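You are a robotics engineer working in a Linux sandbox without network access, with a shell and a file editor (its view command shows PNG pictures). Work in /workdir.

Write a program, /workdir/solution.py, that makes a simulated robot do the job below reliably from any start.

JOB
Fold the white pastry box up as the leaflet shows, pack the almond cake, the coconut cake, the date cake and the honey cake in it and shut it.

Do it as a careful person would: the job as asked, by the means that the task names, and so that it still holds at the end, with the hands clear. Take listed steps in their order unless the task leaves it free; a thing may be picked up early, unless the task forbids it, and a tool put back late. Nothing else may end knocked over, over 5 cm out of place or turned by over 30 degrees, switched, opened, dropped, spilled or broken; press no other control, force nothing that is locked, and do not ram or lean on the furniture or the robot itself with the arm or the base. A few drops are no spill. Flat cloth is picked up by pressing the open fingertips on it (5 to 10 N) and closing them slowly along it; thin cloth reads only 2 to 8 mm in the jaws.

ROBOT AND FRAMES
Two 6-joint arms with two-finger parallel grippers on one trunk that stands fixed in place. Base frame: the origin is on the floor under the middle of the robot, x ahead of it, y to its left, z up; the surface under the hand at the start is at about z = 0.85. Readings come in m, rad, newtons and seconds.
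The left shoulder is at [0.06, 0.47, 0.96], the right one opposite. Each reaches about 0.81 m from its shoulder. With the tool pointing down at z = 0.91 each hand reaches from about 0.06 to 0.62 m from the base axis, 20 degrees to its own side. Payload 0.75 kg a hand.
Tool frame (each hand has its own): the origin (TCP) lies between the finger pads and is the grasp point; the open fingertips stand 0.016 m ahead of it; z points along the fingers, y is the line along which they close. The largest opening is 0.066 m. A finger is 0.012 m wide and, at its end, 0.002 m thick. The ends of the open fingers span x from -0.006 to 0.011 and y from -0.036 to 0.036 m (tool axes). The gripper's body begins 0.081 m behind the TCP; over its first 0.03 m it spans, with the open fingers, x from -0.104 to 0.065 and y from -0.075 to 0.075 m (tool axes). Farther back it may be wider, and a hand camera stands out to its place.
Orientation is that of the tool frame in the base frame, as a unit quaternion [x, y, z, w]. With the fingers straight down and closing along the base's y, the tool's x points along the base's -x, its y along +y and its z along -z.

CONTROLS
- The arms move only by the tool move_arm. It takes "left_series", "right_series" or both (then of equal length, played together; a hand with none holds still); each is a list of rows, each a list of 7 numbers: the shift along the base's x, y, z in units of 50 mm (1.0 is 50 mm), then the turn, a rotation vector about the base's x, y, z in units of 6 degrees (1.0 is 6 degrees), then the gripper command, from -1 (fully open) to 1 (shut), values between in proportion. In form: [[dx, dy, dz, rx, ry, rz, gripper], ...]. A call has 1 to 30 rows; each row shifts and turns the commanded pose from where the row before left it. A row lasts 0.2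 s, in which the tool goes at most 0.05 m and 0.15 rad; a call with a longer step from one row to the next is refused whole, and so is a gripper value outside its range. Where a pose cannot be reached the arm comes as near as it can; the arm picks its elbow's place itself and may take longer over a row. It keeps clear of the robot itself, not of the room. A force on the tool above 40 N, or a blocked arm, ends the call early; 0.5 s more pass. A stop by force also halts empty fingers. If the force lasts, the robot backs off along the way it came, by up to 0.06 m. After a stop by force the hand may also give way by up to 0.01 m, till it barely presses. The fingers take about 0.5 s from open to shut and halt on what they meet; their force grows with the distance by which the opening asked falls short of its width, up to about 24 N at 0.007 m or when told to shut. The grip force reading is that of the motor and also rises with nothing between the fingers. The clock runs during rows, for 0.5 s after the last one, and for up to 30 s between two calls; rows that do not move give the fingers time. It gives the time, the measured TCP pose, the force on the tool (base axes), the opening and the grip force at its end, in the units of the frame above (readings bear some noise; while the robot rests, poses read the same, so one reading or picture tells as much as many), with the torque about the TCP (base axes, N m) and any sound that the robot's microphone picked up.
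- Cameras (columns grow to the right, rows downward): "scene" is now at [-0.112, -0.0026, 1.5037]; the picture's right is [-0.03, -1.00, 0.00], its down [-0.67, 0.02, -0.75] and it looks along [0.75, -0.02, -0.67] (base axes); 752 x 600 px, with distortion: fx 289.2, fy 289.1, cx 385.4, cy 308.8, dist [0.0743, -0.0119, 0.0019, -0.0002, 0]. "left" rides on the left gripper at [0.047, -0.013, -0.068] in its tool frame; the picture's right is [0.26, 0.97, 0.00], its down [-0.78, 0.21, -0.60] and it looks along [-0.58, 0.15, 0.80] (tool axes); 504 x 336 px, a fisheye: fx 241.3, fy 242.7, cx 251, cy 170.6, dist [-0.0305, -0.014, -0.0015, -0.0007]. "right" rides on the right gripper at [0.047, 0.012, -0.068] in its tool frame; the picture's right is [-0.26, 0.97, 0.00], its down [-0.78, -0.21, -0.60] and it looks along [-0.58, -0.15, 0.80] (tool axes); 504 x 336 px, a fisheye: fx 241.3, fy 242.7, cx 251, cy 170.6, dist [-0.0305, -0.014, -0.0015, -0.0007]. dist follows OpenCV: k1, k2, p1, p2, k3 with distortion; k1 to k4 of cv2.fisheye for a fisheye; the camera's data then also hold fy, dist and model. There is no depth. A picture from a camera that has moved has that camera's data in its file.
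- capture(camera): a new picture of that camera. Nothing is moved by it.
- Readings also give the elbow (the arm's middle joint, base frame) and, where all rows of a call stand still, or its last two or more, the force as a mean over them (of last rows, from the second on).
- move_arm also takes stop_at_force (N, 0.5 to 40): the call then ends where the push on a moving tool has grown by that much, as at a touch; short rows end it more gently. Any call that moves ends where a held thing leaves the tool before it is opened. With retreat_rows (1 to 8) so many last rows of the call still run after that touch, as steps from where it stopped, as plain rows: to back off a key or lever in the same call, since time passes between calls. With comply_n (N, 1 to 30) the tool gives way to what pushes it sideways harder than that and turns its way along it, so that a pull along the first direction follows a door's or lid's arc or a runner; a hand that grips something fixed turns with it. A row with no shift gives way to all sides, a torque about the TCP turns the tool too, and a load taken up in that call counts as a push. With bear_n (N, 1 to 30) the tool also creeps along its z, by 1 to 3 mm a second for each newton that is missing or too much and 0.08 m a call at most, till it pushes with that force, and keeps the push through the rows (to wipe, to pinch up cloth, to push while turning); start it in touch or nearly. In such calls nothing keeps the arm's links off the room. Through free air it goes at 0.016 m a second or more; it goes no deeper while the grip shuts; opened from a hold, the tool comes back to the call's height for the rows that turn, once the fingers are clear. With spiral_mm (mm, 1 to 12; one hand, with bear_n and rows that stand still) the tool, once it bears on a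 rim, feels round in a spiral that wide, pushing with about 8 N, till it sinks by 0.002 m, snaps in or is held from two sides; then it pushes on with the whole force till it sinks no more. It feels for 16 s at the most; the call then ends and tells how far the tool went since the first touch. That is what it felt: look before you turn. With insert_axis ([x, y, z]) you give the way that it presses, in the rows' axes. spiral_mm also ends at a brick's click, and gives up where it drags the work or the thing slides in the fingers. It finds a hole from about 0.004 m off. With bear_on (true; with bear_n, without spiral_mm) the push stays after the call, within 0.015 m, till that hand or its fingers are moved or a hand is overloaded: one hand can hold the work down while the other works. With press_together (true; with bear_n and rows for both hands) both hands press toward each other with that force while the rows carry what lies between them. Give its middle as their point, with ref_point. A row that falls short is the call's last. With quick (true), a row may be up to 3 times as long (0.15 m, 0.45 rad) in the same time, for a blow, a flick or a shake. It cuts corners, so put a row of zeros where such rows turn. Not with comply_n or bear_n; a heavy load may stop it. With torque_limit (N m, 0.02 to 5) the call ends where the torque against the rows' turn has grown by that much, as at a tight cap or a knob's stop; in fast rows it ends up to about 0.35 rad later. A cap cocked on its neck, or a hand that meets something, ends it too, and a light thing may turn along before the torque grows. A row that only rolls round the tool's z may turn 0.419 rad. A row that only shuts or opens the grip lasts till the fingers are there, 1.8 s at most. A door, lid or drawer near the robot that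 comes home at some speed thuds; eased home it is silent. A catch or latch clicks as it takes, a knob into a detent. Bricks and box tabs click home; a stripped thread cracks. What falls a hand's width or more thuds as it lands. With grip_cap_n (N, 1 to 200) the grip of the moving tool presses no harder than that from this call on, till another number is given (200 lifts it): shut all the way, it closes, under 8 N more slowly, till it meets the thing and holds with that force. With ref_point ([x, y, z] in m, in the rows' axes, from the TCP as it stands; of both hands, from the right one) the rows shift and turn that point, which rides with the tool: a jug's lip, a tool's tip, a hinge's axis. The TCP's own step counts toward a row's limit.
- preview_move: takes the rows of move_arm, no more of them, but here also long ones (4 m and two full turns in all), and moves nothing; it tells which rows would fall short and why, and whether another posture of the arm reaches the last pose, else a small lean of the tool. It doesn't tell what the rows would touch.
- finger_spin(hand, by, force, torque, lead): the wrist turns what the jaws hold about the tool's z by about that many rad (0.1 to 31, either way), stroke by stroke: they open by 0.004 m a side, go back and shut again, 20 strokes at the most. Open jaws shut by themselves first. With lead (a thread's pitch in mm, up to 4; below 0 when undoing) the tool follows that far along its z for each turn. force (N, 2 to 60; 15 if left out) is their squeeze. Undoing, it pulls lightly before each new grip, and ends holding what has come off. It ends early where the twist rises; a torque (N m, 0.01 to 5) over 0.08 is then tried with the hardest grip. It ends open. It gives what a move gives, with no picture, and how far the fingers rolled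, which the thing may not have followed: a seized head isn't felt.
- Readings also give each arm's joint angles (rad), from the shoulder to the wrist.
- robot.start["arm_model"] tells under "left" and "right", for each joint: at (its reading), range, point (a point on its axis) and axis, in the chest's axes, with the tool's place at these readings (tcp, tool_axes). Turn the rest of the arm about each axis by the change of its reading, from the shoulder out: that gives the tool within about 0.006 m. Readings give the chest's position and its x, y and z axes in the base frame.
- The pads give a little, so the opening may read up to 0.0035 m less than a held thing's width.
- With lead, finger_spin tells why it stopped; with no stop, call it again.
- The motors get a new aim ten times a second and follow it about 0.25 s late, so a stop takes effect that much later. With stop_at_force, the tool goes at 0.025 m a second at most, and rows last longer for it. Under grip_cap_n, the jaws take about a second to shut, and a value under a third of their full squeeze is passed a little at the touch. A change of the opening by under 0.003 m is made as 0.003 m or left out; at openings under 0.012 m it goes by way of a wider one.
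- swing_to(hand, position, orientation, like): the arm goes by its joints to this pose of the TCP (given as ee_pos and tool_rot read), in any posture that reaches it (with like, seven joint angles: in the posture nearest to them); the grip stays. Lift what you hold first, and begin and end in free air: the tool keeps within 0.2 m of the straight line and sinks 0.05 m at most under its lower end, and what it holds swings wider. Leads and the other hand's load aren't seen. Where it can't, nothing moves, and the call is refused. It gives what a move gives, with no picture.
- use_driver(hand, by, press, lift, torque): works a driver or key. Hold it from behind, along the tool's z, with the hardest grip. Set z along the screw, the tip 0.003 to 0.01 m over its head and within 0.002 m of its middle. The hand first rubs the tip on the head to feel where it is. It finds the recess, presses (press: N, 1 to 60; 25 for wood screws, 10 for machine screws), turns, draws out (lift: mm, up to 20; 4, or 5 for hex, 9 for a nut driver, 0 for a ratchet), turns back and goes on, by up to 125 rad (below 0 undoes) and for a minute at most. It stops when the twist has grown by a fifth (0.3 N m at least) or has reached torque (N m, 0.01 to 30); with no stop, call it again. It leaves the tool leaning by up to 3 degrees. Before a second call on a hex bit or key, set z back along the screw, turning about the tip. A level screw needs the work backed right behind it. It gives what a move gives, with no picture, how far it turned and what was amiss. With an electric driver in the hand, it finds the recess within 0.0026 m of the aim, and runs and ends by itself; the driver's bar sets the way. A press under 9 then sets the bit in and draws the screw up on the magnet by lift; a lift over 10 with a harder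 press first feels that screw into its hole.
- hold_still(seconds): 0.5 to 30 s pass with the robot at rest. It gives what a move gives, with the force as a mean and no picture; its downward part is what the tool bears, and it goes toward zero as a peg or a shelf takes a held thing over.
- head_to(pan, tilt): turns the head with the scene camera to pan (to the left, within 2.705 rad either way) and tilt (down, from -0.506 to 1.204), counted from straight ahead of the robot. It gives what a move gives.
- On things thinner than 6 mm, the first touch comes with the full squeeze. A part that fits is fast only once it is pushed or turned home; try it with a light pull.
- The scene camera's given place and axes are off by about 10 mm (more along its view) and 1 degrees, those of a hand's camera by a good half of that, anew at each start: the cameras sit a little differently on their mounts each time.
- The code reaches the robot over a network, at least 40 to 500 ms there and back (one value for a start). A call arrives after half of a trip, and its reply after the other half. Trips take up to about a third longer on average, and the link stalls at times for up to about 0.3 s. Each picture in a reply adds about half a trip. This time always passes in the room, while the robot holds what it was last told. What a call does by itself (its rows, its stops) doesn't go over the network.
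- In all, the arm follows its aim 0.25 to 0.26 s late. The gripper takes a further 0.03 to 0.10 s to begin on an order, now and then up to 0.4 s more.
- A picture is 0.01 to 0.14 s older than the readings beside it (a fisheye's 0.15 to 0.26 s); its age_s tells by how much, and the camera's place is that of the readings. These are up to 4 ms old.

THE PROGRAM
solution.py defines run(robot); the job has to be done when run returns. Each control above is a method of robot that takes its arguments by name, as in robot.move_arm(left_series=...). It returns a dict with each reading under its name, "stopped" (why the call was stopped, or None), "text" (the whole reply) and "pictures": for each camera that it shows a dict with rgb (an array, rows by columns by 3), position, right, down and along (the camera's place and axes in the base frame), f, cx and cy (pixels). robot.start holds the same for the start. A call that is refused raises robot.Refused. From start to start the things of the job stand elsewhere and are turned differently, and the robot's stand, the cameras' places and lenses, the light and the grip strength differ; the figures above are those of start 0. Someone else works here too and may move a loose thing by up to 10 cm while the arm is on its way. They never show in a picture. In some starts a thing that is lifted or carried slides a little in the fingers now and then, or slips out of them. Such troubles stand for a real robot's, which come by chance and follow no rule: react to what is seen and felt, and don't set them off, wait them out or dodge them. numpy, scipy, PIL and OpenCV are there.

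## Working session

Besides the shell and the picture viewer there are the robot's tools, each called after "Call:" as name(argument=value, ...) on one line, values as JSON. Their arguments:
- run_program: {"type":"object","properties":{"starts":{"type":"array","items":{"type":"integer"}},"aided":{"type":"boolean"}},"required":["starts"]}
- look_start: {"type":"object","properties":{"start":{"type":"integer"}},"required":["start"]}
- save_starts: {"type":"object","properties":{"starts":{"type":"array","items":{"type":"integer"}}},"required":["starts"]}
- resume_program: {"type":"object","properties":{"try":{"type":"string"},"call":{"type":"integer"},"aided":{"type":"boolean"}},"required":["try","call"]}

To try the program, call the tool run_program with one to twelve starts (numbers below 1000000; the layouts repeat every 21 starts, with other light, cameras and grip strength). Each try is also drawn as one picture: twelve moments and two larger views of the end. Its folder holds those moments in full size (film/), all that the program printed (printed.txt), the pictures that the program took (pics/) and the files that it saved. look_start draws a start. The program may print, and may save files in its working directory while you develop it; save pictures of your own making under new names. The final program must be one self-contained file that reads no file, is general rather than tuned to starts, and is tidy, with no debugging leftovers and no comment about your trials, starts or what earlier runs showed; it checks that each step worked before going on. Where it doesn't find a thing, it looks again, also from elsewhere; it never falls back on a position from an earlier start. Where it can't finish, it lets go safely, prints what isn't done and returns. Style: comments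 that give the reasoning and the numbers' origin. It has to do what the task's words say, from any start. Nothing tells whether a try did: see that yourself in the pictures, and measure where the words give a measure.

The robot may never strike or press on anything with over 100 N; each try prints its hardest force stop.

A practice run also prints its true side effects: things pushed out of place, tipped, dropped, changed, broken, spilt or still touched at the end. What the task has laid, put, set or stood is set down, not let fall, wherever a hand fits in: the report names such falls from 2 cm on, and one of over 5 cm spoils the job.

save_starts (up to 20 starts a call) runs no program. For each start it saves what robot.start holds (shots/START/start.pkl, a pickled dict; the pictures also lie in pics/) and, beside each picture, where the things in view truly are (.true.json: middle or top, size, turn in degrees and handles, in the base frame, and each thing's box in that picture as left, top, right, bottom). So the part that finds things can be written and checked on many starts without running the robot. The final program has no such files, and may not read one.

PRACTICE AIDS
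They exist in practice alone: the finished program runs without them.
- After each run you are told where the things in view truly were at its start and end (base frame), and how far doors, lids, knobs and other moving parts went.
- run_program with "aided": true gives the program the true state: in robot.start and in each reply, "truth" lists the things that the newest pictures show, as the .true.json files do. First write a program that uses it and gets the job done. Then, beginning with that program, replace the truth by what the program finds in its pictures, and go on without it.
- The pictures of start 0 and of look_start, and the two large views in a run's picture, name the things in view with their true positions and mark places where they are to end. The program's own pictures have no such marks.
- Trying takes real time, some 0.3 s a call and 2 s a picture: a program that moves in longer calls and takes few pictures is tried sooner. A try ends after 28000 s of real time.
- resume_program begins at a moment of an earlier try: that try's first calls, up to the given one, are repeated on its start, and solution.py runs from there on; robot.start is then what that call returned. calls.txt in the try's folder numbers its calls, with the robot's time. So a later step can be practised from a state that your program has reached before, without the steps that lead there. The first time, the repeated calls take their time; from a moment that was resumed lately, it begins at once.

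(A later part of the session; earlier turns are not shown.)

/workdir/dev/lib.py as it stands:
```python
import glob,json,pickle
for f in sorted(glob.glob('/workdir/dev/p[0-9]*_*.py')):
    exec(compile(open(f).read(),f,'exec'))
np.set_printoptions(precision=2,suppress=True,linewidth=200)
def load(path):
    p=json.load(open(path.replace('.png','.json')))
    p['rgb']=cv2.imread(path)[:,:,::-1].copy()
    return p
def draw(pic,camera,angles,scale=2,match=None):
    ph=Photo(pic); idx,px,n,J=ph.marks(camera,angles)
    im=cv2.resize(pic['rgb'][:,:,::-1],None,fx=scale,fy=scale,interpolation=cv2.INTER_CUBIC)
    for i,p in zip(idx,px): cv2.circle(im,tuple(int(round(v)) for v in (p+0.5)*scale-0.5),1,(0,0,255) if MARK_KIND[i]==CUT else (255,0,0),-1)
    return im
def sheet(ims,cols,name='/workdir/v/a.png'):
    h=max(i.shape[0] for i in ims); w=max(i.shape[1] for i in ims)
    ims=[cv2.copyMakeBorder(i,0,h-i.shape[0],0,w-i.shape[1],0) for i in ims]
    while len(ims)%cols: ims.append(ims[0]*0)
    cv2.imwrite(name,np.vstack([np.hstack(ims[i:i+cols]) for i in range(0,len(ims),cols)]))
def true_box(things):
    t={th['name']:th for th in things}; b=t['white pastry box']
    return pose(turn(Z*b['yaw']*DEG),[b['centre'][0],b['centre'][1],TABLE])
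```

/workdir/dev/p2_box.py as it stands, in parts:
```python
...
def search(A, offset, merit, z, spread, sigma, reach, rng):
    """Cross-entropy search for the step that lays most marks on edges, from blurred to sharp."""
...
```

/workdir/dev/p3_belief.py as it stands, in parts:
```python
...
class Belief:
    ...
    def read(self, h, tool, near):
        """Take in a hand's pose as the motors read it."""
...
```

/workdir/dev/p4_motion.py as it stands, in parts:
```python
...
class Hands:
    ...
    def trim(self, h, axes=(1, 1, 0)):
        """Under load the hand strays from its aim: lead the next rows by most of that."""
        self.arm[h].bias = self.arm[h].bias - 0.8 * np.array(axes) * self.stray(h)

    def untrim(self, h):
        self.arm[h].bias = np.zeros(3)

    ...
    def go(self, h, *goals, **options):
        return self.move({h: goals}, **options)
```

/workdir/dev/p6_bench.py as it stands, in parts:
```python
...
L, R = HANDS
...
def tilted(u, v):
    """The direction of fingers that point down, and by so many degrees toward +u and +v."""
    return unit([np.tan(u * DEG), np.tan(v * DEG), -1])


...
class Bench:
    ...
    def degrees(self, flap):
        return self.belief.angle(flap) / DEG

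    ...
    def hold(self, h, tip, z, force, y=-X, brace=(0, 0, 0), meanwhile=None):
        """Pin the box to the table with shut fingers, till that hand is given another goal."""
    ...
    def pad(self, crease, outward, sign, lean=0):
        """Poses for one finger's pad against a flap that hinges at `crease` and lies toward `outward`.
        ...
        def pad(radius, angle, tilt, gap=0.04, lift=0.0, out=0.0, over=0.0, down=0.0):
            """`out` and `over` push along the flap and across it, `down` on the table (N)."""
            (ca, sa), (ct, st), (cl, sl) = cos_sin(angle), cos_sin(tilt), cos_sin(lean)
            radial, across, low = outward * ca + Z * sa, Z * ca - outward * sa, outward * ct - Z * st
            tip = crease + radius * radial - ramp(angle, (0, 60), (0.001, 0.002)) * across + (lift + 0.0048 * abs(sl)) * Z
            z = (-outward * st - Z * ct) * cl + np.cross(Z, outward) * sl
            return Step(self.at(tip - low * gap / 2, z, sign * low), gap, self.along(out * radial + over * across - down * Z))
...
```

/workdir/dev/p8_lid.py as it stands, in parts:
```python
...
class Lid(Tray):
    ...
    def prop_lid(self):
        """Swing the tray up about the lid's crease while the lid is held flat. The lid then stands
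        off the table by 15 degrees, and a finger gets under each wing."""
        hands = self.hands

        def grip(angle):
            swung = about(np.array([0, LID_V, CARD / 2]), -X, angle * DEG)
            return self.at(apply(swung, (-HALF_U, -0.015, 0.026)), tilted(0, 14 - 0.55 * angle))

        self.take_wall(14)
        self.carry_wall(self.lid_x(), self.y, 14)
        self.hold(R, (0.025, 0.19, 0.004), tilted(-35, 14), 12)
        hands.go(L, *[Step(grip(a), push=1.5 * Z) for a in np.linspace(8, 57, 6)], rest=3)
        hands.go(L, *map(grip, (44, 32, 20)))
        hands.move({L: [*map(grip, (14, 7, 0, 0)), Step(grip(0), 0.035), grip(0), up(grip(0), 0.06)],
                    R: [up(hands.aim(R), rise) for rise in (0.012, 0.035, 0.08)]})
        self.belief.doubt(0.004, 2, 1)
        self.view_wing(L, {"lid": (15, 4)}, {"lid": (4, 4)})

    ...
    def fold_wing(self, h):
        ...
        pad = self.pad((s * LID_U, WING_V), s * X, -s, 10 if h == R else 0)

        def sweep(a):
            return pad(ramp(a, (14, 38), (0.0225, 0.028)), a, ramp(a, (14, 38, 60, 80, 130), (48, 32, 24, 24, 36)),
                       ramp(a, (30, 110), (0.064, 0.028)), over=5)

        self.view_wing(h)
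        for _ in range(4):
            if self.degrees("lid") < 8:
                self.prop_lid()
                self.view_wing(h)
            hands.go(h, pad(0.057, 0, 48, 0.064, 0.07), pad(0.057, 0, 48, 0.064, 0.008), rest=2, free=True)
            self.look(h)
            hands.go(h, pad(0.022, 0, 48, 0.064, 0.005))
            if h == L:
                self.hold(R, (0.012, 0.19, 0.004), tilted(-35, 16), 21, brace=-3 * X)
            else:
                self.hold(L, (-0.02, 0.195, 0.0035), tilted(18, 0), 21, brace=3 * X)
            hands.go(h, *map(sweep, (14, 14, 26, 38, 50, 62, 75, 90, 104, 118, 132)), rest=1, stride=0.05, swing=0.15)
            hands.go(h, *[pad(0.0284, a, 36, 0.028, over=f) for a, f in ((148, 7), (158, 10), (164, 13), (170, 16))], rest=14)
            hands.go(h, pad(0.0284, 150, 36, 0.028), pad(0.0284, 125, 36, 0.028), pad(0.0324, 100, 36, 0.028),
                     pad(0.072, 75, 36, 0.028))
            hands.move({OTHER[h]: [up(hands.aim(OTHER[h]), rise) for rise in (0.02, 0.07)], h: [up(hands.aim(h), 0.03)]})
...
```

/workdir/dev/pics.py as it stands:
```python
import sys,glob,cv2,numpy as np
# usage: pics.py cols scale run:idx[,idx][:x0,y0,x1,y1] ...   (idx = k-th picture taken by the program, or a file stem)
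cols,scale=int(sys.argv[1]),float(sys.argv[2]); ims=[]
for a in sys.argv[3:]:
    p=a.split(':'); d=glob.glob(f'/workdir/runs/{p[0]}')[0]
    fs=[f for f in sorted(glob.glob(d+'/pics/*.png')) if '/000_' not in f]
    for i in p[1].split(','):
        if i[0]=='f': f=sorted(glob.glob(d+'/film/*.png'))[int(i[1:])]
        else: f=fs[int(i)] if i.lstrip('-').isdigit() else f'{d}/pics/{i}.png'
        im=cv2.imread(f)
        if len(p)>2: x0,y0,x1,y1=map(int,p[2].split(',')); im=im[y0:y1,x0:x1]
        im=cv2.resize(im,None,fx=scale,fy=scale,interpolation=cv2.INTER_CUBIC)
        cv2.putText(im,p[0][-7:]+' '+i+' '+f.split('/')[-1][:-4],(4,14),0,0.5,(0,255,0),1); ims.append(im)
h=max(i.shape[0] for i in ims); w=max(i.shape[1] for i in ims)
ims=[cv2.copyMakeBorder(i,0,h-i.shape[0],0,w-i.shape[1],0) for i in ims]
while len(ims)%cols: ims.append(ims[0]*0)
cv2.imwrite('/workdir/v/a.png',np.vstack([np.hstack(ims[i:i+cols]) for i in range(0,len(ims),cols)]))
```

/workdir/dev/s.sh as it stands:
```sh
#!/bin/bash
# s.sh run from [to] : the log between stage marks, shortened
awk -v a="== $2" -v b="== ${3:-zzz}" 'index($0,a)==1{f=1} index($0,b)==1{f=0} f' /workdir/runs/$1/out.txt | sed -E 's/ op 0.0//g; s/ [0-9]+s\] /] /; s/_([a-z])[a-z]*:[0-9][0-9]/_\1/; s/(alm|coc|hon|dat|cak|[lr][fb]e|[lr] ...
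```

```bash
cd /workdir && cat dev/p4_motion.py
```

```text
# ---------------------------------------------------------------- moving the hands

OPEN = 0.066 * JAW
REACH = 0.58    # shoulder to wrist. The arm is straight at 0.606; near that it cannot feel force.


class Trouble(Exception):
    """A step cannot be done or did not work."""


def hand_at(tip, z, y):
    """The tool pose with the fingertips' middle at `tip`, fingers along z, closing along about y."""
    z = unit(z)
    x = unit(np.cross(y, z))
    R = np.array([x, np.cross(z, x), z]).T
    return pose(R, np.asarray(tip, float) - R @ TIP)


def difference(A, B):
    """The shift and turn that lead from pose B to pose A."""
    return np.r_[A[:3, 3] - B[:3, 3], rotvec(A[:3, :3] @ B[:3, :3].T)]


class Step:
    """A true pose of the tool, the jaws' opening, and the force to press with there."""

    def __init__(self, T, gap=None, push=(0, 0, 0)):
        self.T, self.gap, self.push = T, gap, np.array(push, float)


class Arm:
    """Turns true poses into rows, with a lead that makes up for sag and friction."""

    def __init__(self, h, belief):
        self.h, self.belief, self.chain = h, belief, belief.chain[h]
        self.gap, self.way, self.bias = OPEN, np.zeros(6), np.zeros(3)
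        self.rebase(1, 0.002)

    def rebase(self, share, doubt):
        """Take the pose that the robot commands as the measured one plus a share of the sag."""
        q = self.belief.q[self.h]
        self.sent = self.chain.forward(q + share * self.chain.sag(q))[0]
        self.doubt, self.last = doubt, None

    def leaned(self, T):
        """The pose, leant about the line between the fingertips as far as the arm's reach asks."""
        rest, points, _ = self.chain.zero
        wrist = apply(inverse(rest), points[4])
        if np.linalg.norm(apply(T, wrist) - points[1]) <= REACH + 1e-4:
            return T
        for angle in np.arange(1, 50) * DEG:
            for side in (1, -1):
                # It rolls on the fingertips' corner, which lies 4.8 mm from their middle.
                L = T @ about(TIP - side * 0.0048 * X, Y, side * angle)
                if np.linalg.norm(apply(L, wrist) - points[1]) <= REACH:
                    return L
        raise Trouble(f"the {self.h} hand does not reach {np.round(T[:3, 3], 2)}")

    def line(self, goals, stride, swing):
        """Steps on straight lines through the goals, one for each row."""
        steps, last = [], self.last or Step(self.belief.tool(self.h), self.gap)
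        for goal in goals:
            goal = goal if isinstance(goal, Step) else Step(goal)
            goal = Step(self.leaned(goal.T), last.gap if goal.gap is None else goal.gap, goal.push)
            d = difference(goal.T, last.T)
            n = max(1, int(np.ceil(max(np.linalg.norm(d[:3]) / stride, np.linalg.norm(d[3:]) / swing) - 1e-6)))
            steps += [Step(blend(last.T, goal.T, t), goal.gap, last.push + t * (goal.push - last.push))
                      for t in np.arange(1, n + 1) / n]
            last = goal
        return steps

    def joints(self, steps):
        """True joint angles along the steps, followed on from the present posture."""
        q, out = self.belief.q[self.h] + self.belief.error(self.h), []
        for step in steps:
            q, left = self.chain.solve(step.T, q)
            if left > 0.002:
                raise Trouble(f"the {self.h} hand does not reach {np.round(step.T[:3, 3], 2)}")
            out.append(q)
        return out

    def rows(self, steps, joints):
        """The rows for the steps, and the step that each row belongs to."""
        rows, owners, error = [], [], self.belief.error(self.h)
        reached = self.belief.q[self.h] if self.last is None else self.wanted
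        for k, (step, q) in enumerate(zip(steps, joints)):
            q = q - error
            q = q + self.chain.forward(q)[1][:3].T @ step.push / STIFFNESS
            self.way = np.clip(self.way + (q - reached) / (0.1 * DEG), -1, 1)
            reached = q
            goal = pose(p=self.bias) @ self.chain.forward(q + self.chain.sag(q) + FRICTION * self.way)[0]
            d = difference(goal, self.sent)
            n = int(max(np.linalg.norm(d[:3]) / 0.049, np.linalg.norm(d[3:]) / 0.147)) + 1
            rows += [np.r_[d[:3] / 0.05 / n, d[3:] / (6 * DEG) / n, max(-1, 1 - 2 * step.gap / OPEN)].tolist()] * n
            owners += [k] * n
            self.sent = goal
        self.last, self.wanted, self.gap = steps[-1], reached, steps[-1].gap
        return rows, owners

    def learn(self):
        """In free air, what the hand misses by beyond its scatter of 1 mm is an error in `sent`."""
        miss = difference(self.chain.forward(self.belief.q[self.h])[0], self.chain.forward(self.wanted)[0])
        variance = self.doubt**2 + 0.0004**2
        gain = variance / (variance + 0.001**2)
        self.sent = pose(turn(gain * miss[3:]) @ self.sent[:3, :3], self.sent[:3, 3] + gain * miss[:3])
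        self.doubt = np.sqrt((1 - gain) * variance)


class Hands:
    """Moves the hands to true poses (as the belief has them) and takes the pictures."""

    def __init__(self, robot):
        self.robot = robot
        self.belief = Belief(robot.start)
        self.note(robot.start)
        self.settled, self.clicks, self.holding = True, 0, {}
        self.arm = {h: Arm(h, self.belief) for h in HANDS}

    def note(self, reply):
        self.reply = reply
        for h in HANDS:
            self.belief.read(h, read_pose(reply, h), np.array(reply[h + "_joint angles"])[[0, 1, 3, 4, 5, 6]])
        return reply

    def tool(self, h):
        return self.belief.tool(h)

    def tip(self, h):
        return apply(self.tool(h), TIP)

    def aim(self, h):
        return self.tool(h) if self.arm[h].last is None else self.arm[h].last.T

    def stray(self, h):
        """How far the fingertips are from where they were last aimed."""
        return self.tip(h) - apply(self.aim(h), TIP)

    def force(self, h):
        return np.array(self.reply.get(h + "_mean force", self.reply[h + "_ft_force"]))

    def opening(self, h):
        return self.reply[h + "_opening"] * JAW

    def trim(self, h, axes=(1, 1, 0)):
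        """Under load the hand strays from its aim: lead the next rows by most of that."""
        self.arm[h].bias = self.arm[h].bias - 0.8 * np.array(axes) * self.stray(h)

    def untrim(self, h):
        self.arm[h].bias = np.zeros(3)

    def photo(self, name):
        if not self.settled:    # a picture is up to 0.26 s old, and the arm follows 0.25 s late
            self.note(self.robot.hold_still(seconds=0.5))
            self.settled = True
        pic = self.robot.capture(camera=name)["pictures"][name]
        if name in HANDS:    # the hand may have crept since its last reading
            self.belief.read(name, given_pose(pic) @ inverse(self.belief.given_mount[name]), self.belief.q[name])
        return Photo(pic)

    def move(self, goals, stride=0.038, swing=0.12, rest=0, free=False, carrying=False, **options):
        """Go through the goals ({hand: poses or steps}); `free` says that the hands end in free air.
        Gives the reason of a stop, or None."""
        for h in goals:
            self.holding.pop(h, None)
        steps = {h: self.arm[h].line(goals[h], stride, swing) for h in goals}
        for _ in range(3):
            for h, hold in self.holding.items():
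                if self.arm[h].last is None or not np.allclose(self.arm[h].last.push, hold.push):
                    steps[h] = self.arm[h].line([hold], stride, swing)
            stopped, steps = self.play(steps, rest, options)
            holders = [h for h in self.holding if stopped and h + " hand" in stopped]
            for h in holders:
                self.holding[h].push *= 0.8
            # Card that bends away between the jaws is taken for a dropped thing. That, and a
            # holding hand's overload, are no reason to leave the working hand halfway.
            if not (holders or stopped and "left the tool" in stopped and not carrying):
                break
        self.settled = rest >= 2 and not stopped
        for h in goals:
            if free and not stopped:
                self.arm[h].learn()
        return stopped

    def play(self, steps, rest, options):
        """Send the steps. Gives the reason of a stop and the steps that it left undone."""
        joints = {h: self.arm[h].joints(steps[h]) for h in steps}
        series, owners = {}, {}
        for h in steps:
            series[h], owners[h] = self.arm[h].rows(steps[h], joints[h])
        n = max(map(len, series.values())) + rest
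        for h in series:
            series[h] += [[0.0] * 6 + series[h][-1][6:]] * (n - len(series[h]))
        for i in range(0, n, 30):
            reply = self.note(self.robot.move_arm(**{h + "_series": series[h][i:i + 30] for h in series}, **options))
            self.clicks += str(reply.get("heard")).count("click")
            if reply["stopped"]:
                row = re.search(r"row (\d+)", reply["stopped"])
                row = i + int(row[1]) - 1 if row else i
                for h in HANDS:
                    self.arm[h].rebase(0.7, 0.006)    # a stop sets the command anew
                return reply["stopped"], {h: steps[h][owners[h][min(row, len(owners[h]) - 1)]:] for h in steps}
        return None, {}

    def go(self, h, *goals, **options):
        return self.move({h: goals}, **options)
```

```bash
cd /workdir && ls runs/049_start45/film; python3 dev/pics.py 2 1.0 049_start45:-9,-8,-7,-6; grep -E "^\[1(5[4-9]|6[0-3])" runs/049_start45/out.txt | cut -c1-200; sed -n 158,162p runs/049_start45/calls.txt | cut -c1-300
```

```text
00_0s.png
01_23s.png
02_42s.png
03_70s.png
04_90s.png
05_120s.png
06_148s.png
07_187s.png
08_222s.png
09_278s.png
10_329s.png
11_366s.png
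[154 289s] view_wing:1542 R 124,112,105 off -1,-3,5 F 7,-5,-1 op 49.7 L -101,159,101 off -1,-1,1 F -2,-5,-1 op 0.0 |   
[156 292s] fold_wing:1561 R 119,208,37 off 0,1,4 F -1,2,2 op 64.2 |   
[158 293s] fold_wing:1563 R 79,203,33 off -4,-4,3 F 5,-7,1 op 64.2 | box=294,101,-89/t1 li=12  
[159 295s] hold:1130 L -17,194,3 off 3,-1,-1 F 3,6,15 op 0.0 | box=293,102,-89/t7 li=9 rw=12  
[160 298s] fold_wing:1568 R 45,195,25 off -9,-12,-8 F -11,10,-1 op 27.4 L -17,194,3 off 3,-1,-1 F 1,6,20 op 0.0 | rw=0  
[161 302s] fold_wing:1569 R 40,191,9 off -4,-16,-8 F 5,-5,9 op 27.0 |   
[162 304s] fold_wing:1570 R 93,206,75 off 1,-1,-5 F -4,4,-1 op 27.4 |   
[163 305s] fold_wing:1572 L -21,196,72 off -1,1,-2 F 0,0,-3 op 0.0 R 92,208,106 off 0,1,-3 F 1,-2,-4 op 27.4 | box=291,103,-89/t1 li=10  
158 292.6 s move_arm
159 294.8 s move_arm
160 297.8 s move_arm
161 302.0 s move_arm
162 304.0 s move_arm
```

View /workdir/v/a.png

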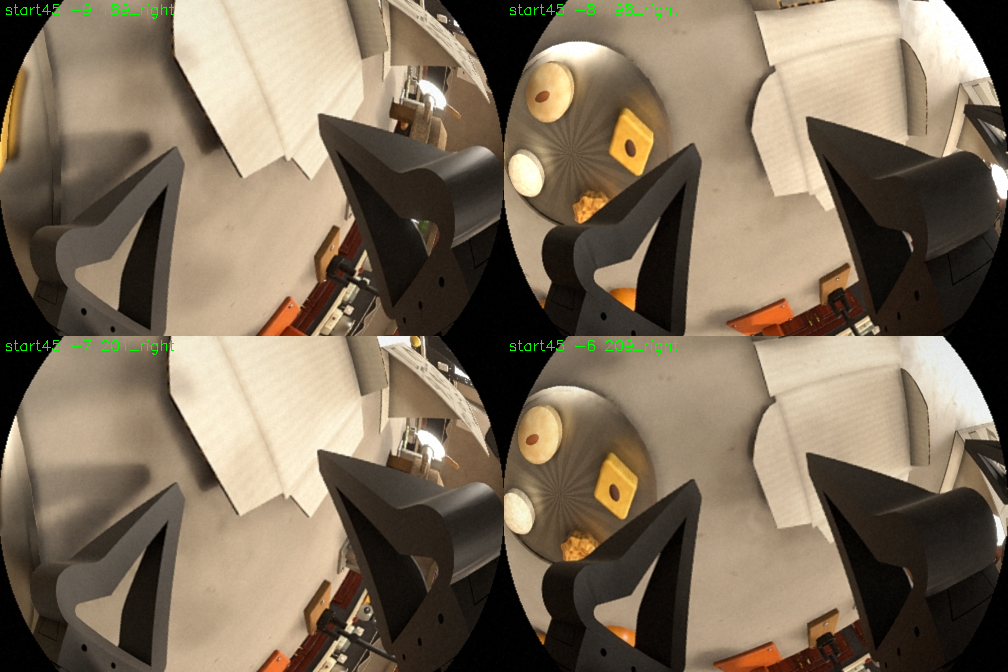

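```bash
cd /workdir && cat > dev/t_w.py <<'EOF'
import pickle,glob,sys,re,numpy as np
def th(r): return {t['name'].replace('white pastry box ',''):t for t in r.get('truth',[])}
for d in sorted(glob.glob('runs/04[6-9]_*')):
    try: L={n:(k,r) for n,_,k,r in pickle.load(open(d+'/log.pkl','rb'))}
    except Exception: continue
    lines=open(d+'/out.txt').read().split('\n'); idx=[(int(m[1]),l) for l in lines for m in [re.match(r'\[(\d+) \d+s\] fold_wing:',l)] if m]
    out=[]
    for i in range(0,len(idx),6):
        g=idx[i:i+6]
        if len(g)<6: break
        h='right' if ' R ' in g[0][1] else 'left'
        a,b,c=th(L[g[0][0]][1]),th(L[g[1][0]][1]),th(L[g[5][0]][1])
        try:
            def w(t):
                B=t['white pastry box']; y=np.radians(B['yaw']+90); return np.array(B['centre'][:2])+0.207*np.array([np.cos(y),np.sin(y)])
            dz=re.search(r'off (\S+)',g[1][1])[1]
            out.append(f"{h[0]} li{a['lid']['now']:.0f} mv{np.round((w(b)-w(a))*1000).astype(int).tolist()} off{dz} ->{c[h+' lid wing']['now']:.0f}")
        except KeyError as e: out.append('?')
    print(d[5:],' | '.join(out).replace(', ',','))
EOF
python3 dev/t_w.py
```

```text
046_start22 
047_start22 
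048_start28 l li16 mv[-1,0] off5,-1,1 ->98 | r li15 mv[-3,6] off-1,-2,5 ->98
048_start29 l li16 mv[0,0] off2,-2,0 ->98 | r li16 mv[-4,8] off-3,-4,5 ->97
048_start31 l li17 mv[0,0] off3,-3,2 ->98 | r li16 mv[-3,7] off-3,-3,2 ->98
048_start35 l li16 mv[0,0] off2,-3,0 ->98 | r li16 mv[-4,7] off-5,-4,4 ->98
048_start36 l li14 mv[-1,0] off2,-3,1 ->98 | r li14 mv[-3,7] off-2,-5,2 ->98
048_start38 l li14 mv[-1,-1] off1,-4,2 ->98 | r li14 mv[-5,11] off-3,-5,2 ->81
048_start39 l li17 mv[0,0] off1,-1,1 ->98 | r li16 mv[-4,7] off-4,-5,3 ->98
048_start41 l li14 mv[-2,-7] off6,-4,1 ->96 | r li14 mv[-5,11] off-2,-4,4 ->95
049_start168 l li17 mv[-1,-1] off4,-3,3 ->98 | r li16 mv[-2,6] off-2,-2,3 ->98
049_start44 l li15 mv[0,0] off2,-4,-2 ->98 | r li15 mv[-4,8] off-2,-5,5 ->97
049_start45 l li10 mv[-3,-10] off5,-2,1 ->52 | l li10 mv[0,0] off4,-3,1 ->98 | r li10 mv[-8,19] off-4,-4,3 ->0 | r li10 mv[-9,17] off-4,-5,2 ->1 | r li10 mv[-9,17] off-2,-3,4 ->1 | r li10 mv[-12,17] off-3,-5,4 ->1
049_start49 l li15 mv[0,0] off2,-2,0 ->98 | r li15 mv[-6,12] off-5,-3,5 ->96
049_start54 l li15 mv[0,-1] off2,-3,0 ->98 | r li15 mv[-3,7] off-1,-3,2 ->98
049_start58 l li16 mv[0,0] off2,-3,0 ->98 | r li15 mv[-5,7] off-4,-5,3 ->98
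049_start59 
049_start61 l li12 mv[-2,-6] off2,-2,1 ->97 | r li11 mv[-6,13] off-4,-5,2 ->8 | r li11 mv[-4,10] off-2,-7,3 ->97
```

```bash
cd /workdir && for s in 45 61 58; do W=190 dev/s.sh 049_start$s fold_lid fold_wing_left 2>&1 | tail -11; done
```

```text
== fold_lid call 121
[122] take_w78 L -87,-14,83 off 0,1,2 F -4,-4,-1 op 35.1 R 153,-29,90 off 3,1,0 F -6,5,0 |
  (123) see left 0.76 0.1s err 2,-2,-1
[124] take_w81 L -87,-15,26 off -1,0,0 F 1,0,4 op 2.1 | box=409,109,-90
[125] carry_w92 L -87,-12,26 off 0,3,0 F 0,3,9 op 2.1 | box=313,103,-89/t1
[126] hold:1130 R 25,188,3 off -1,-2,-1 F -6,5,9 | box=313,102,-89 ba=-1
[127] prop_l32 L -86,63,125 off 1,-5,-5 F -7,-11,-7 op 2.1 R 29,193,6 off 3,3,2 F -3,4,13 | box=357,104,-93/t49 ba=9 li=40 rw=3
[128] prop_l33 L -86,10,73 off 0,8,2 F 7,9,-1 op 2.1 | box=322,101,-90/t23 ba=6 li=17 rw=1
[129] prop_l34 L -87,-15,83 off -1,0,-3 F 0,0,-3 op 35.1 R 23,188,81 off -3,-2,-4 F -2,2,-4 | box=313,101,-89 ba=0 li=10
[130] view_w42 L -127,113,100 off -2,-2,0 F -2,-5,-1 op 49.7 R 129,141,99 off -1,1,-1 F -7,7,0 |
  (131) see left 0.82 0.3s err 2,-1,-1
== fold_lid call 147
[148] take_w78 L -85,-14,83 off 1,1,2 F -4,-3,-1 op 35.3 R 152,-29,90 off 2,1,0 F -7,5,0 |
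  (149) see left 0.76 0.1s err -4,0,0
[150] take_w81 L -87,-15,27 off 0,0,1 F 0,0,4 op 2.0 | box=412,103,-91
[151] carry_w92 L -85,-13,27 off 1,2,1 F 2,3,8 op 2.0 | box=314,102,-91
[152] hold:1130 R 26,188,2 off 1,-2,-2 F -3,3,8 |
[153] prop_l32 L -85,63,127 off 1,-5,-3 F -6,-9,-6 op 2.0 R 28,191,5 off 2,1,1 F 2,-1,13 | box=358,101,-93/t51 ba=8 li=43 rw=3
[154] prop_l33 L -86,7,73 off 0,5,2 F 8,9,-2 op 2.0 | box=322,101,-91/t21 ba=3 li=18 rw=1
[155] prop_l34 L -87,-15,87 off -1,0,1 F 0,2,-3 op 35.3 R 22,188,86 off -3,-2,2 F -10,9,-1 | box=312,101,-91 ba=0 li=12
[156] view_w42 L -126,114,103 off -1,-1,3 F -2,-4,0 op 49.7 R 132,141,100 off 2,1,0 F -7,7,0 |
  (157) see left 0.83 0.2s err -3,0,0
== fold_lid call 122
[123] take_w78 L -87,-13,81 off -1,2,0 F -5,-3,-1 op 35.2 R 152,-28,90 off 2,2,0 F -3,2,-2 |
  (124) see left 0.77 0.1s err 0,4,0
[125] take_w81 L -87,-15,26 off -1,0,0 F 0,1,5 op 1.9 | box=365,93,-86
[126] carry_w92 L -86,-12,26 off 0,3,0 F 3,4,6 op 1.9 | box=282,97,-90
[127] hold:1130 R 25,185,2 off 0,-5,-2 F -4,5,10 |
[128] prop_l32 L -87,64,127 off -1,-4,-2 F -4,-8,-5 op 1.9 R 23,185,3 off -2,-5,-1 F 1,0,10 | box=329,98,-91/t52 ba=-2 li=53 rw=1
[129] prop_l33 L -88,8,74 off -1,6,3 F 3,4,2 op 1.9 | box=289,98,-91/t24 ba=7 li=16
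[130] prop_l34 L -86,-17,85 off 0,-2,-1 F 0,0,-3 op 35.2 R 23,190,82 off -2,0,-2 F -5,5,-1 | box=280,96,-90 ba=0
[131] view_w42 L -125,116,101 off 0,1,1 F -3,-5,-1 op 49.8 R 129,138,99 off -1,-2,-1 F -6,5,0 |
  (132) see left 0.76 0.3s err 0,3,0
```

```bash
cd /workdir && python3 - <<'EOF'
import re
p='dev/p8_lid.py'; s=open(p).read()
s=s.replace('''            hands.go(h, pad(0.022, 0, 48, 0.064, 0.005))
''','''            hands.trim(h, (0, 0, 1))
            hands.go(h, pad(0.027, 0, 48, 0.064, 0.004))    # 10 mm under it; deeper, it would shove the box
            hands.untrim(h)
''')
s=s.replace('''self.hold(R, (0.025, 0.19, 0.004), tilted(-35, 14), 12)''','''self.hold(R, (0.025, 0.19, 0.004), tilted(-35, 14), 17)''')
s=s.replace('''            if self.degrees("lid") < 8:
                self.prop_lid()''','''            if self.degrees("lid") < 11:
                self.prop_lid()''')
open(p,'w').write(s)
EOF
W=190 dev/s.sh 049_start54 raise_lid 2>&1 | grep -v -E "cake|pick|put_|take_c" | head -100
```

```text
== raise_lid call 135
[136] raise_l94 L -78,196,73 off 2,-2,1 F 1,1,2 op 35.2 |
  (137) see left 0.74 0.1s err 6,2,0 rw 101/98
[138] pin_f12 R 31,1,111 off 1,1,1 F 5,-2,-0 |
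[139] hold:1130 R 3,-14,3 off 3,-1,-1 F -3,1,12 | box=267,48,-90
[140] raise_l97 L -80,200,48 off -1,2,6 F 0,3,6 op 2.0 R 3,-14,3 off 3,-1,-1 F -2,1,16 | lw=92 li=12
[141] raise_l99 L -83,34,120 off -4,4,0 F 5,5,-2 op 2.0 | box=266,48,-89 ba=81 lw=91 li=19
[142] raise_l00 L -82,119,117 off -2,-4,-4 F -7,-7,-2 op 2.0 | box=267,48,-90 lw=90 li=28
[143] raise_l02 L -98,77,169 off 1,-1,-1 F 5,4,2 op 35.2 | box=267,47,-90 ba=33
[144] view_l81 L -110,40,211 off 0,0,1 F 4,3,2 op 68.2 |
  (145) see left 0.72 0.3s err 4,2,1
== bend_tuck call 145
[146] bend_t33 L -50,9,186 off 0,0,-2 F 8,4,2 op 19.9 | ba=76
[147] bend_t35 L -50,26,190 off 0,1,0 F 4,1,3 op 2.0 | ba=70 tu=-3
[148] bend_t38 L -51,230,92 off -1,-2,-4 F 0,-3,1 op 2.3 | li=13 tu=126
[149] bend_t42 L -50,190,154 off 0,1,0 F -6,-5,-2 op 49.8 | tu=65
[150] bend_t45 L -140,130,204 off 0,0,0 F 4,4,2 op 49.8 | ba=26
[151] view_l81 L -110,39,210 off 0,-1,0 F 3,4,2 op 68.2 |
  (152) see left 0.70 0.2s err 4,1,0
[154] fold_l61 R 151,-29,90 off 1,1,0 F -5,2,0 | box=266,44,-90 rw=97
== pack call 154
[155] take_w78 L -86,-15,79 off 0,0,-2 F -5,-2,-2 op 35.2 R 151,-30,90 off 1,0,0 F -4,1,-1 | ba=27
  (156) see left 0.65 0.1s err 4,5,0
[157] take_w81 L -86,-15,25 off 0,0,-1 F -1,0,3 op 2.0 | box=266,46,-91
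[158] carry_w92 L -89,-16,26 off -2,-1,0 F -3,-4,4 op 2.0 | box=326,51,-91
[159] place:1203 L -88,-14,84 off -2,1,-2 F 0,-1,-3 op 35.2 | box=326,50,-91
  (160) see left 0.67 0.1s err 6,1,0 lw 95/90
[161] pack:1868 L -191,-60,119 off -1,0,-1 F 3,3,1 op 68.2 |
[162] view_t71 R 299,-3,152 off -1,1,2 F -1,0,-3 op 68.2 |
[164] view_t71 R 296,-5,140 off -1,0,0 F 1,1,2 op 68.2 |
  (166) see left 0.57 3.2s err 5,1,1 lw 94/90
[175] view_t71 R 296,-8,140 off 0,1,0 F -3,4,1 op 68.2 |
  (177) see left 0.57 2.8s err 5,2,1 lw 94/90
[186] view_t71 R 299,-5,140 off 1,1,0 F -3,4,1 op 68.2 |
  (188) see left 0.57 2.7s err 5,3,1 lw 94/90
[197] view_t71 R 298,-5,140 off 1,1,0 F -3,4,1 op 67.9 |
[199] view_t71 R 315,-38,231 off -1,-1,1 F 1,0,-3 op 67.9 |
[201] view_t71 R 207,-23,191 off -1,0,1 F 4,-3,-2 op 67.9 |
  (203) see left 0.59 0.1s err 5,3,1 lw 94/90
[212] pack:1883 R 100,-50,108 off 0,0,-2 F -6,4,0 |
== shut call 212
[213] view_l81 L -111,40,209 off -1,0,-1 F -3,-3,-2 op 68.2 |
  (214) see left 0.62 0.1s err 5,3,1 lw 94/90 rbe 90/85
[215] lower_l89 R 18,-83,21 off -2,-2,1 F 6,-4,1 L -29,203,98 off -9,11,11 F -6,-4,1 op 68.2 | box=328,53,-88 li=33
[216] lower_l91 L -19,-64,101 off 1,-2,-2 F 6,4,-1 op 68.2 R 19,-76,22 off -1,5,2 F 2,-2,1 | box=335,52,-88 ba=13
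[217] lower_l94 R 29,90,21 off -1,1,-1 F -6,7,-1 | box=335,51,-88 li=28
[218] lower_l96 L -21,-49,94 off -1,1,0 F -3,-3,-1 op 45.0 |
[219] lower_l97 L -23,-39,80 off -3,7,-1 F 6,3,0 op 32.7 R 24,77,20 off -6,-12,-2 F -5,6,-1 | box=331,54,-90
[220] lower_l99 L -24,-44,61 off -4,7,0 F -4,-3,1 op 32.7 |
[221] lower_l01 L -22,-52,56 off -2,0,-2 F -5,-3,-1 op 32.7 R 31,105,25 off 1,1,3 F 5,-7,0 | li=27
[222] lower_l02 L -22,-58,51 off -2,0,-1 F -4,-3,0 op 41.9 |
[223] lower_l04 L -21,-58,101 off -1,1,-1 F 0,-1,-3 op 41.9 R 151,116,89 off 1,2,-3 F -4,7,0 |
[224] view_s14 L -39,-101,121 off 1,-1,1 F 5,3,0 op 68.2 |
  (225) see left 0.60 0.5s err 2,4,1 rw 102/97
  ajar 90.0
[226] view_l81 L -111,41,209 off -1,1,-1 F -3,-4,-3 op 68.2 | ba=11 li=26
  (227) see left 0.67 3.6s err 5,2,1 li 30/26 tu 62/65 lw 94/90 rw 101/97
[228] lower_l89 R 18,-82,22 off -2,-1,2 F 4,-2,2 L -17,206,62 off 4,-2,5 F -6,-8,0 op 68.2 | box=337,55,-90 li=19 tu=60
[229] lower_l91 L -19,-64,101 off 1,-2,-2 F 6,4,0 op 68.2 R 20,-76,22 off 0,5,2 F 4,-3,0 | box=341,55,-89 ba=9
[230] lower_l94 R 29,89,19 off -1,0,-3 F -7,7,-1 | li=22
[231] lower_l96 L -22,-50,92 off -2,1,-2 F -4,-3,0 op 44.4 |
[232] lower_l97 L -25,-38,80 off -5,8,-1 F 6,4,0 op 33.2 R 25,77,19 off -5,-12,-3 F -4,6,-1 | box=340,55,-89 ba=10
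[233] lower_l99 L -25,-43,60 off -5,8,-1 F -4,-3,0 op 33.2 |
[234] lower_l01 L -23,-51,55 off -3,1,-3 F -5,-3,-1 op 29.9 R 31,105,25 off 1,1,3 F 5,-7,0 | li=23
[235] lower_l02 L -21,-59,51 off -1,0,-2 F -5,-4,-1 op 41.4 |
[236] lower_l04 L -20,-58,101 off 0,1,-2 F -1,-1,-4 op 41.4 R 151,116,89 off 1,2,-3 F -4,7,-1 |
[237] view_s14 L -40,-100,120 off 0,0,0 F 5,3,0 op 68.2 |
  (238) see left 0.66 11.2s err 2,5,0 rw 100/97
  ajar 90.0
[239] view_l81 L -111,41,207 off -1,1,-3 F -3,-4,-3 op 68.2 |
  (240) see left 0.60 4.0s err 7,0,1 li 27/23 lw 94/90 rw 100/97
[241] lower_l89 R 19,-81,22 off -1,0,2 F 4,-2,2 L -17,209,53 off 3,-3,5 F -4,-7,0 op 68.2 | box=347,57,-88 li=18 tu=59
[242] lower_l91 L -19,-64,102 off 1,-3,-1 F 6,4,0 op 68.2 R 20,-75,22 off 0,6,2 F 3,-3,0 | box=351,57,-86 ba=9
[243] lower_l94 R 30,90,21 off 0,1,-1 F -6,9,0 | box=350,57,-87 li=22
[244] lower_l96 L -23,-51,91 off -3,-1,-3 F -5,-4,0 op 43.9 | li=23
[245] lower_l97 L -24,-38,80 off -4,8,-1 F 6,3,-1 op 32.7 R 22,76,21 off -8,-13,-1 F -5,8,0 | box=349,58,-87
[246] lower_l99 L -24,-43,61 off -4,8,0 F -4,-2,1 op 32.7 |
[247] lower_l01 L -21,-53,56 off -1,-1,-2 F -5,-3,-1 op 32.7 R 32,107,26 off 2,3,4 F 5,-8,0 | ba=10
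[248] lower_l02 L -22,-58,51 off -2,0,-2 F -5,-4,0 op 40.8 |
[249] lower_l04 L -21,-59,102 off -1,0,-1 F -1,-1,-3 op 40.8 R 152,116,88 off 2,2,-4 F -4,8,-1 |
[250] view_s14 L -39,-101,121 off 1,-1,1 F 5,2,0 op 68.2 |
  (251) see left 0.60 0.4s err 2,3,1 rw 100/97
  ajar 90.0
[252] view_l81 L -112,40,210 off -2,0,0 F -3,-4,-3 op 68.2 | tu=58
  (253) see left 0.60 4.2s err 8,-2,1 lw 94/90
[254] take_w78 L -87,-17,81 off -1,-2,0 F -6,-3,-2 op 35.2 R 150,-31,88 off 0,-1,-2 F -4,5,0 |
  (255) see left 0.60 0.1s err 7,-1,1
[256] take_w81 L -86,-15,26 off 1,0,0 F -1,-1,4 op 2.0 | box=350,55,-87
[257] carry_w92 L -87,-11,26 off 0,4,0 F 2,4,4 op 2.0 | box=332,55,-90
[258] place:1203 L -85,-17,84 off 1,-2,-2 F -1,0,-3 op 35.2 |
  (259) see left 0.63 0.1s err 3,2,0
[260] lower_l89 R 19,-81,23 off -1,0,3 F 5,-1,1 L -17,214,46 off 4,-1,3 F -6,-11,0 op 68.2 | box=336,56,-89 li=17
[261] lower_l91 L -20,-64,101 off 0,-2,-2 F 6,4,0 op 68.2 R 20,-75,23 off 0,6,3 F 2,-1,2 | box=340,56,-88 ba=7
[262] lower_l94 R 30,90,20 off 0,1,-2 F -6,8,0 | ba=8 li=22
[263] lower_l96 L -22,-48,93 off -2,2,-1 F -4,-3,0 op 44.7 |
[264] lower_l97 L -24,-38,80 off -4,9,-1 F 6,4,0 op 33.2 R 23,75,21 off -7,-14,-1 F -3,4,-1 | box=339,57,-89
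[265] lower_l99 L -25,-42,60 off -5,9,-1 F -4,-2,1 op 33.2 |
[266] lower_l01 L -22,-52,55 off -2,1,-3 F -5,-3,-1 op 30.2 R 31,107,25 off 1,3,3 F 6,-6,0 |
[267] lower_l02 L -22,-58,50 off -2,1,-2 F -5,-4,0 op 41.6 |
[268] lower_l04 L -22,-58,102 off -2,1,-1 F 0,-2,-4 op 41.6 R 151,116,89 off 1,2,-3 F -4,7,0 |
```

```bash
cd /workdir && cat > dev/t_l.py <<'EOF'
import pickle,glob,sys,re,numpy as np
def th(r): return {t['name'].replace('white pastry box ',''):t for t in r.get('truth',[])}
for d in sorted(glob.glob('runs/04[8-9]_*')):
    try: L={n:(k,r) for n,_,k,r in pickle.load(open(d+'/log.pkl','rb'))}
    except Exception: continue
    lines=open(d+'/out.txt').read().split('\n'); s=''
    for name,ks in (('raise_lid',(2,3)),('bend_tuck',(0,1,2,4)),('lower_lid',(0,1))):
        idx=[(int(m[1]),l) for l in lines for m in [re.match(r'\[(\d+) \d+s\] '+name+':',l)] if m]
        s+=' | '
        for k in ks:
            if k<len(idx):
                t=th(L[idx[k][0]][1]); s+=' '+'/'.join(f"{t[f]['now']:.0f}" if f in t else '?' for f in ('back wall','lid','lid flap'))
                if name=='lower_lid' and k==0: s+=' '+re.findall(r'L \S+ off (\S+)',idx[k][1])[0]
    print(d[5:],s)
EOF
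python3 dev/t_l.py; python3 dev/pics.py 2 1.0 049_start54:f10,f11; ls runs/049_start54/film; W=190 dev/s.sh 049_start54 pack shut | grep -E "ba=|li=|tu=" | head
```

```text
048_start28  |  73/25/? ?/33/? |  74/?/0 71/?/-4 ?/15/127 26/?/? | 
048_start29  |  ?/41/0 ?/30/? |  69/?/0 65/?/-5 ?/14/126 25/?/? |  ?/22/65 -1,1,2 ?/64/65
048_start31  |  ?/28/0 ?/35/0 |  73/?/0 70/?/-4 ?/15/126 28/?/? | 
048_start35  |  ?/30/0 ?/32/? |  72/?/0 65/?/-6 ?/14/126 24/?/? | 
048_start36  |  80/18/? ?/32/? |  76/?/0 72/?/-3 ?/14/126 30/?/? | 
048_start38  |  ?/53/? ?/37/? |  ?/53/0 ?/54/-7 ?/38/110 ?/?/? | 
048_start39  |  ?/34/0 ?/38/0 |  70/?/0 ?/50/-4 ?/18/127 25/?/? |  ?/23/65 1,-2,2 ?/64/65
048_start41  |  77/25/? ?/27/? |  74/?/0 68/?/-4 ?/13/126 27/?/? |  ?/19/65 1,2,5 ?/64/65
049_start168  |  79/23/? ?/32/? |  74/?/0 69/?/-4 ?/14/126 26/?/? |  ?/23/66 2,-1,4 ?/63/66
049_start44  |  72/26/? ?/31/? |  72/?/0 68/?/-4 ?/13/125 27/?/? |  ?/22/65 0,-3,3 ?/64/65
049_start45  |  |  | 
049_start49  |  76/27/? ?/32/? |  72/?/0 67/?/-4 ?/12/126 26/?/? |  ?/21/65 0,-2,4 ?/64/64
049_start54  |  81/19/? ?/28/? |  76/?/0 70/?/-3 ?/13/126 26/?/? |  ?/33/65 -9,11,11 13/?/?
049_start58  |  68/37/? ?/31/? |  68/?/0 66/?/-4 ?/12/126 26/?/? |  ?/21/64 1,-1,5 ?/64/64
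049_start59  |  |  | 
049_start61  |  77/24/? ?/21/? |  77/?/0 73/?/-3 ?/10/126 28/?/? |  ?/16/65 3,-2,6 ?/64/64
00_0s.png
01_24s.png
02_54s.png
03_95s.png
04_124s.png
05_159s.png
06_200s.png
07_248s.png
08_313s.png
09_442s.png
10_551s.png
11_622s.png
[155] take_w78 L -86,-15,79 off 0,0,-2 F -5,-2,-2 op 35.2 R 151,-30,90 off 1,0,0 F -4,1,-1 | ba=27
[185] put_c49 R -16,31,84 off 1,1,-3 F 0,0,-3 op 52.0 | li=21
```

```bash
cd /workdir && cat dev/sv.py | head -50; cat dev/p3_belief.py
```

```text
exec(open('/workdir/dev/lib.py').read())
import os,time
src=open('/workdir/dev/dbg.py').read()
ALIAS=eval(src.split("ALIAS = ")[1].split("\n")[0])
exec(src[src.index("def things("):src.index("SHOWN = {}")]); exec(src[src.index("def inflate("):src.index("def save(")])
def samples(run):
    """yields n, belief, name, guesses, truth, photo"""
    d=glob.glob('/workdir/runs/'+run)[0]
    log=pickle.load(open(d+'/log.pkl','rb'))
    caps=[l[0] for l in log if l[1]=='capture']
    fs=[f for f in sorted(glob.glob(d+'/pics/*.png'),key=lambda f:int(os.path.basename(f).split('_')[0])) if '/000_' not in f]
    fs=fs[-len(caps):]
    for n,f in zip(caps,fs):
        if os.path.exists(f'{d}/see_{n}.pkl'):
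            b,name,guesses,truth=pickle.load(open(f'{d}/see_{n}.pkl','rb'))
            if name in f: yield n,b,name,guesses,things({'truth':truth or []}),f
def err(b,t):
    x=t.get('white pastry box')
    return np.r_[(b.x[b.BOX][:2]-x['centre'][:2])*1000,wrap(b.x[b.BOX][2]-x['yaw']*DEG)/DEG] if x else np.full(3,np.nan)
def flaperr(b,t,th=5):
    return ' '.join(f"{short(f)} {b.angle(f)/DEG:.0f}/{t[f]['now']:.0f}" for f in FLAPS if f in t and abs(b.angle(f)/DEG-t[f]['now'])>th)
def overlay(b,name,pic,scale=2): return draw(pic,inverse(b.box())@b.camera(name,pic),b.angles(),scale)


# ---------------------------------------------------------------- what is known, and how well

TIP = np.array([0.004, 0.0, 0.016])    # the middle between the fingertips, in tool axes
SEEN, SURE = 0.4, 0.58                 # a right fit lays 0.5 to 0.9 of the marks on edges
JUMP_COST, GUESS_COST = 8, 3           # in marks that meet an edge
JUMPS = [r * np.array([np.cos(a), np.sin(a)]) for r, n in ((0, 1), (0.022, 6), (0.044, 10))
         for a in np.linspace(0, 2 * np.pi, n, endpoint=False)]
JAW = 1.035                            # the fingertips' true gap for each metre of the reading


def finger_marks(opening):
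    """Points and directions on the three edges that outline each finger for its hand camera."""
    half = opening / JAW / 2
    edges = [((0.0086, half + 0.0019, 0.016), (0.206, 0.422, -1), np.linspace(0.003, 0.028, 12)),
             ((-0.001, half - 0.0004, 0.016), (-0.355, 0.095, -1), np.linspace(0.003, 0.045, 14)),
             ((0.0086, half - 0.0004, 0.016), (-1, 0, 0), np.linspace(0.0024, 0.0072, 5))]
    marks = [(TIP + JAW * ((np.array(p) + t * np.array(d)) * (1, s, 1) - TIP), unit(d) * (1, s, 1),
              (0.006, s * (half + 0.003), -0.004))
             for s in (1, -1) for p, d, ts in edges for t in ts]
    return map(np.array, zip(*marks))


def fit_mount(photo, mount, opening, rng):
    """Shift the camera on its hand till the black fingers lie where the picture shows them."""
    points, directions, cores = finger_marks(opening)
    pic, shift, sd = photo.pic, np.zeros(3), 0.006
    for reach, spread in ((45, 1), (20, 0.35), (6, 0.1), (3, 0), (3, 0)):
        camera = pose(p=shift) @ mount
        px = project(pic, camera, points)
        along = unit(project(pic, camera, points + 1e-3 * directions) - px)
        normal = np.c_[-along[:, 1], along[:, 0]]
        normal *= np.sign(((px - project(pic, camera, cores)) * normal).sum(1))[:, None]
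        A = np.stack([((project(pic, camera, points - 1e-4 * e) - px) * normal).sum(1) for e in (X, Y, Z)], 1) * sd / 1e-4
        s = np.arange(-reach - 3, reach + 3.01, 0.5)
        profile = photo.sample(photo.grey, px[:, None] + s[:, None] * normal[:, None])
        rise = gaussian_filter1d(profile, 1.8, order=1, mode="nearest") * 5 * (np.roll(profile, 5, 1) < 110)
        offset, strength = peaks(rise, s)
        merit = strength**2 / (strength**2 + 400)
        if spread:
            shift = shift + sd * search(A, offset, merit, shift / sd, spread, 15 * spread, reach, rng)
        else:
            w = merit[:, 0] / (1 + offset[:, 0] ** 2)
            shift = shift + sd * np.linalg.solve(A.T @ (w[:, None] * A) + np.eye(3), A.T @ (w * offset[:, 0]))
    return pose(p=shift) @ mount


class Belief:
    """A Kalman filter over the robot's errors and the box's state, fed with pictures of the box.

    Each arm has fixed errors of its joints' zeros, a smaller part that changes with the
    posture, and a lean of its camera. The head camera has a fixed error of its own."""

    ZERO = {"left": slice(0, 6), "right": slice(6, 12)}
    WANDER = {"left": slice(12, 18), "right": slice(18, 24)}
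    LEAN = {"left": slice(24, 30), "right": slice(30, 36), "scene": slice(36, 42)}
    BOX, ANGLES = slice(42, 45), slice(45, 45 + len(FLAPS))
    WANDER_SD = np.array([0.2, 0.2, 0.25, 0.3, 0.35, 0.3]) * DEG

    def __init__(self, start):
        chest = np.array(start["chest position"])
        self.chain = {h: Chain(start["arm_model"][h], chest) for h in HANDS}
        self.given_mount = {h: inverse(read_pose(start, h)) @ given_pose(start["pictures"][h]) for h in HANDS}
        self.mount = {}
        self.loose = np.ones(len(FLAPS), bool)
        self.q = {h: self.chain[h].at for h in HANDS}
        self.rng = np.random.default_rng(0)
        self.x = np.zeros(45 + len(FLAPS))
        zero, lean = np.array([1.5, 1.2, 1.5, 2.5, 2.5, 2.5]) * DEG, [0.0008] * 3 + [0.006] * 3
        sd = np.r_[zero, zero, self.WANDER_SD, self.WANDER_SD, lean, lean, 0.007, 0.007, 0.012, [DEG] * 3,
                   0.02, 0.02, 0.08, np.full(len(FLAPS), 0.2 * DEG)]
        self.P = np.diag(sd**2)

    def read(self, h, tool, near):
        """Take in a hand's pose as the motors read it."""
        q = self.chain[h].solve(tool, near)[0]
        # What changes with the posture is forgotten over about 0.6 rad of travel.
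        keep = np.ones(len(self.x))
        keep[self.WANDER[h]] = np.exp(-np.linalg.norm((q - self.q[h]) * (1, 1, 1, 0.6, 0.6, 0.3)) / 0.6)
        self.x *= keep
        self.P *= np.outer(keep, keep)
        self.P[self.WANDER[h], self.WANDER[h]] += np.diag((1 - keep[self.WANDER[h]] ** 2) * self.WANDER_SD**2)
        self.q[h] = q

    def error(self, h, x=None):
        x = self.x if x is None else x
        return x[self.ZERO[h]] + x[self.WANDER[h]]

    def tool(self, h, x=None):
        return self.chain[h].forward(self.q[h] + self.error(h, x))[0]

    def box(self, x=None):
        bx, by, yaw = (self.x if x is None else x)[self.BOX]
        return pose(turn(yaw * Z), (bx, by, TABLE))

    def angles(self):
        return self.x[self.ANGLES].copy()

    def angle(self, flap):
        return self.x[self.ANGLES][FLAPS.index(flap)]

    def camera(self, name, pic, x=None):
        x = self.x if x is None else x
        if name == "scene":
            return given_pose(pic) @ nudge(x[self.LEAN[name]])
        # The fingers fix the camera but for a turn about their tips.
        return self.tool(name, x) @ pose(p=TIP) @ nudge(x[self.LEAN[name]]) @ pose(p=-TIP) @ self.mount[name]

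    def assume(self, where, value, sd):
        """Replace some of the state by a new value that owes nothing to the rest."""
        self.x[where] = value
        self.P[where, :] = self.P[:, where] = 0
        index = np.arange(len(self.x))[where]
        self.P[index, index] = np.square(sd)

    def assume_angles(self, angles):
        """`angles` gives degrees and their doubt for some flaps."""
        for flap, (degrees, sd) in angles.items():
            self.assume(self.ANGLES.start + FLAPS.index(flap), degrees * DEG, sd * DEG)

    def lock(self, angles):
        """These flaps hold each other from now on, at about these degrees."""
        self.assume_angles({flap: (degrees, 0.5) for flap, degrees in angles.items()})
        self.loose = np.array([flap not in angles for flap in FLAPS])

    def doubt(self, shift, yaw, bend):
        """Work on the box may have shifted it (m), turned it and bent its raised flaps (degrees)."""
        self.P[self.BOX, self.BOX] += np.diag([shift, shift, yaw * DEG]) ** 2
        self.P[self.ANGLES, self.ANGLES] += np.diag(bend * DEG * self.loose * (np.abs(self.angles()) > 3 * DEG)) ** 2

    def see(self, name, photo, guesses=({},)):
        """Take in one picture under the guess about the flaps that fits it best (the first is likeliest).
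        Gives the share of the marks in sight that met an edge; under SEEN nothing is changed."""
        before = self.x, self.P

        def fit(guess, jump=None):
            self.x, self.P = before[0].copy(), before[1].copy()
            self.assume_angles(guess)
            if jump is not None:
                self.x[self.BOX][:2] += jump
                self.doubt(0.01, 5, 0)
            match = self.update(name, photo)
            # A mark with no edge under it speaks against a fit, and so does what is less likely.
            merit = (match - 0.45).sum() - JUMP_COST * (jump is not None) - GUESS_COST * (guess is not guesses[0])
            return merit, match.mean(), self.x, self.P

        fits = [fit(guess) for guess in guesses]
        if max(fits, key=itemgetter(0))[1] < SURE and name != "scene":
            # The box has many parallel edges: if it was shoved, a wrong one may have been taken.
            fits += [fit(guess, jump) for guess in guesses for jump in JUMPS]
        _, share, *after = max(fits, key=itemgetter(0))
        self.x, self.P = after if share >= SEEN else before
        return share

    def update(self, name, photo):
        """Fit the model to the picture and filter the result in. Gives how well each mark met an edge."""
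        def relative(x):
            return inverse(self.box(x)) @ self.camera(name, photo.pic, x)

        def change(x):
            D = seen_from @ inverse(relative(x))
            return np.r_[D[:3, 3], rotvec(D[:3, :3]), x[self.ANGLES] - self.x[self.ANGLES]]

        seen_from = relative(self.x)
        H = np.zeros((6 + len(FLAPS), len(self.x)))
        H[6:, self.ANGLES] = np.eye(len(FLAPS))
        parts = [self.LEAN[name], self.BOX] + ([] if name == "scene" else [self.ZERO[name], self.WANDER[name]])
        for i in np.r_[tuple(parts)]:
            H[:, i] = change(self.x + 1e-5 * np.eye(len(self.x))[i]) / 1e-5
        S = H @ self.P @ H.T + np.diag(np.r_[[0.0004] * 3, [0.003] * 3, np.zeros(len(FLAPS))] ** 2)
        found = photo.fit(seen_from, self.angles(), S, self.rng)
        if found is None:
            return np.zeros(25)
        y, information, match = found
        K = self.P @ H.T @ np.linalg.inv(S)
        target = y
        for _ in range(3):
            x = self.x + K @ target
            target = y + H @ (x - self.x) - change(x)
        P = self.P - K @ (S - np.linalg.inv(np.linalg.inv(S) + information)) @ K.T
        self.x, self.P = x, (P + P.T) / 2
        return match


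def read_pose(reply, h):
    return pose(Rotation.from_quat(reply[h + "_tool_rot"]).as_matrix(), reply[h + "_ee_pos"])
```

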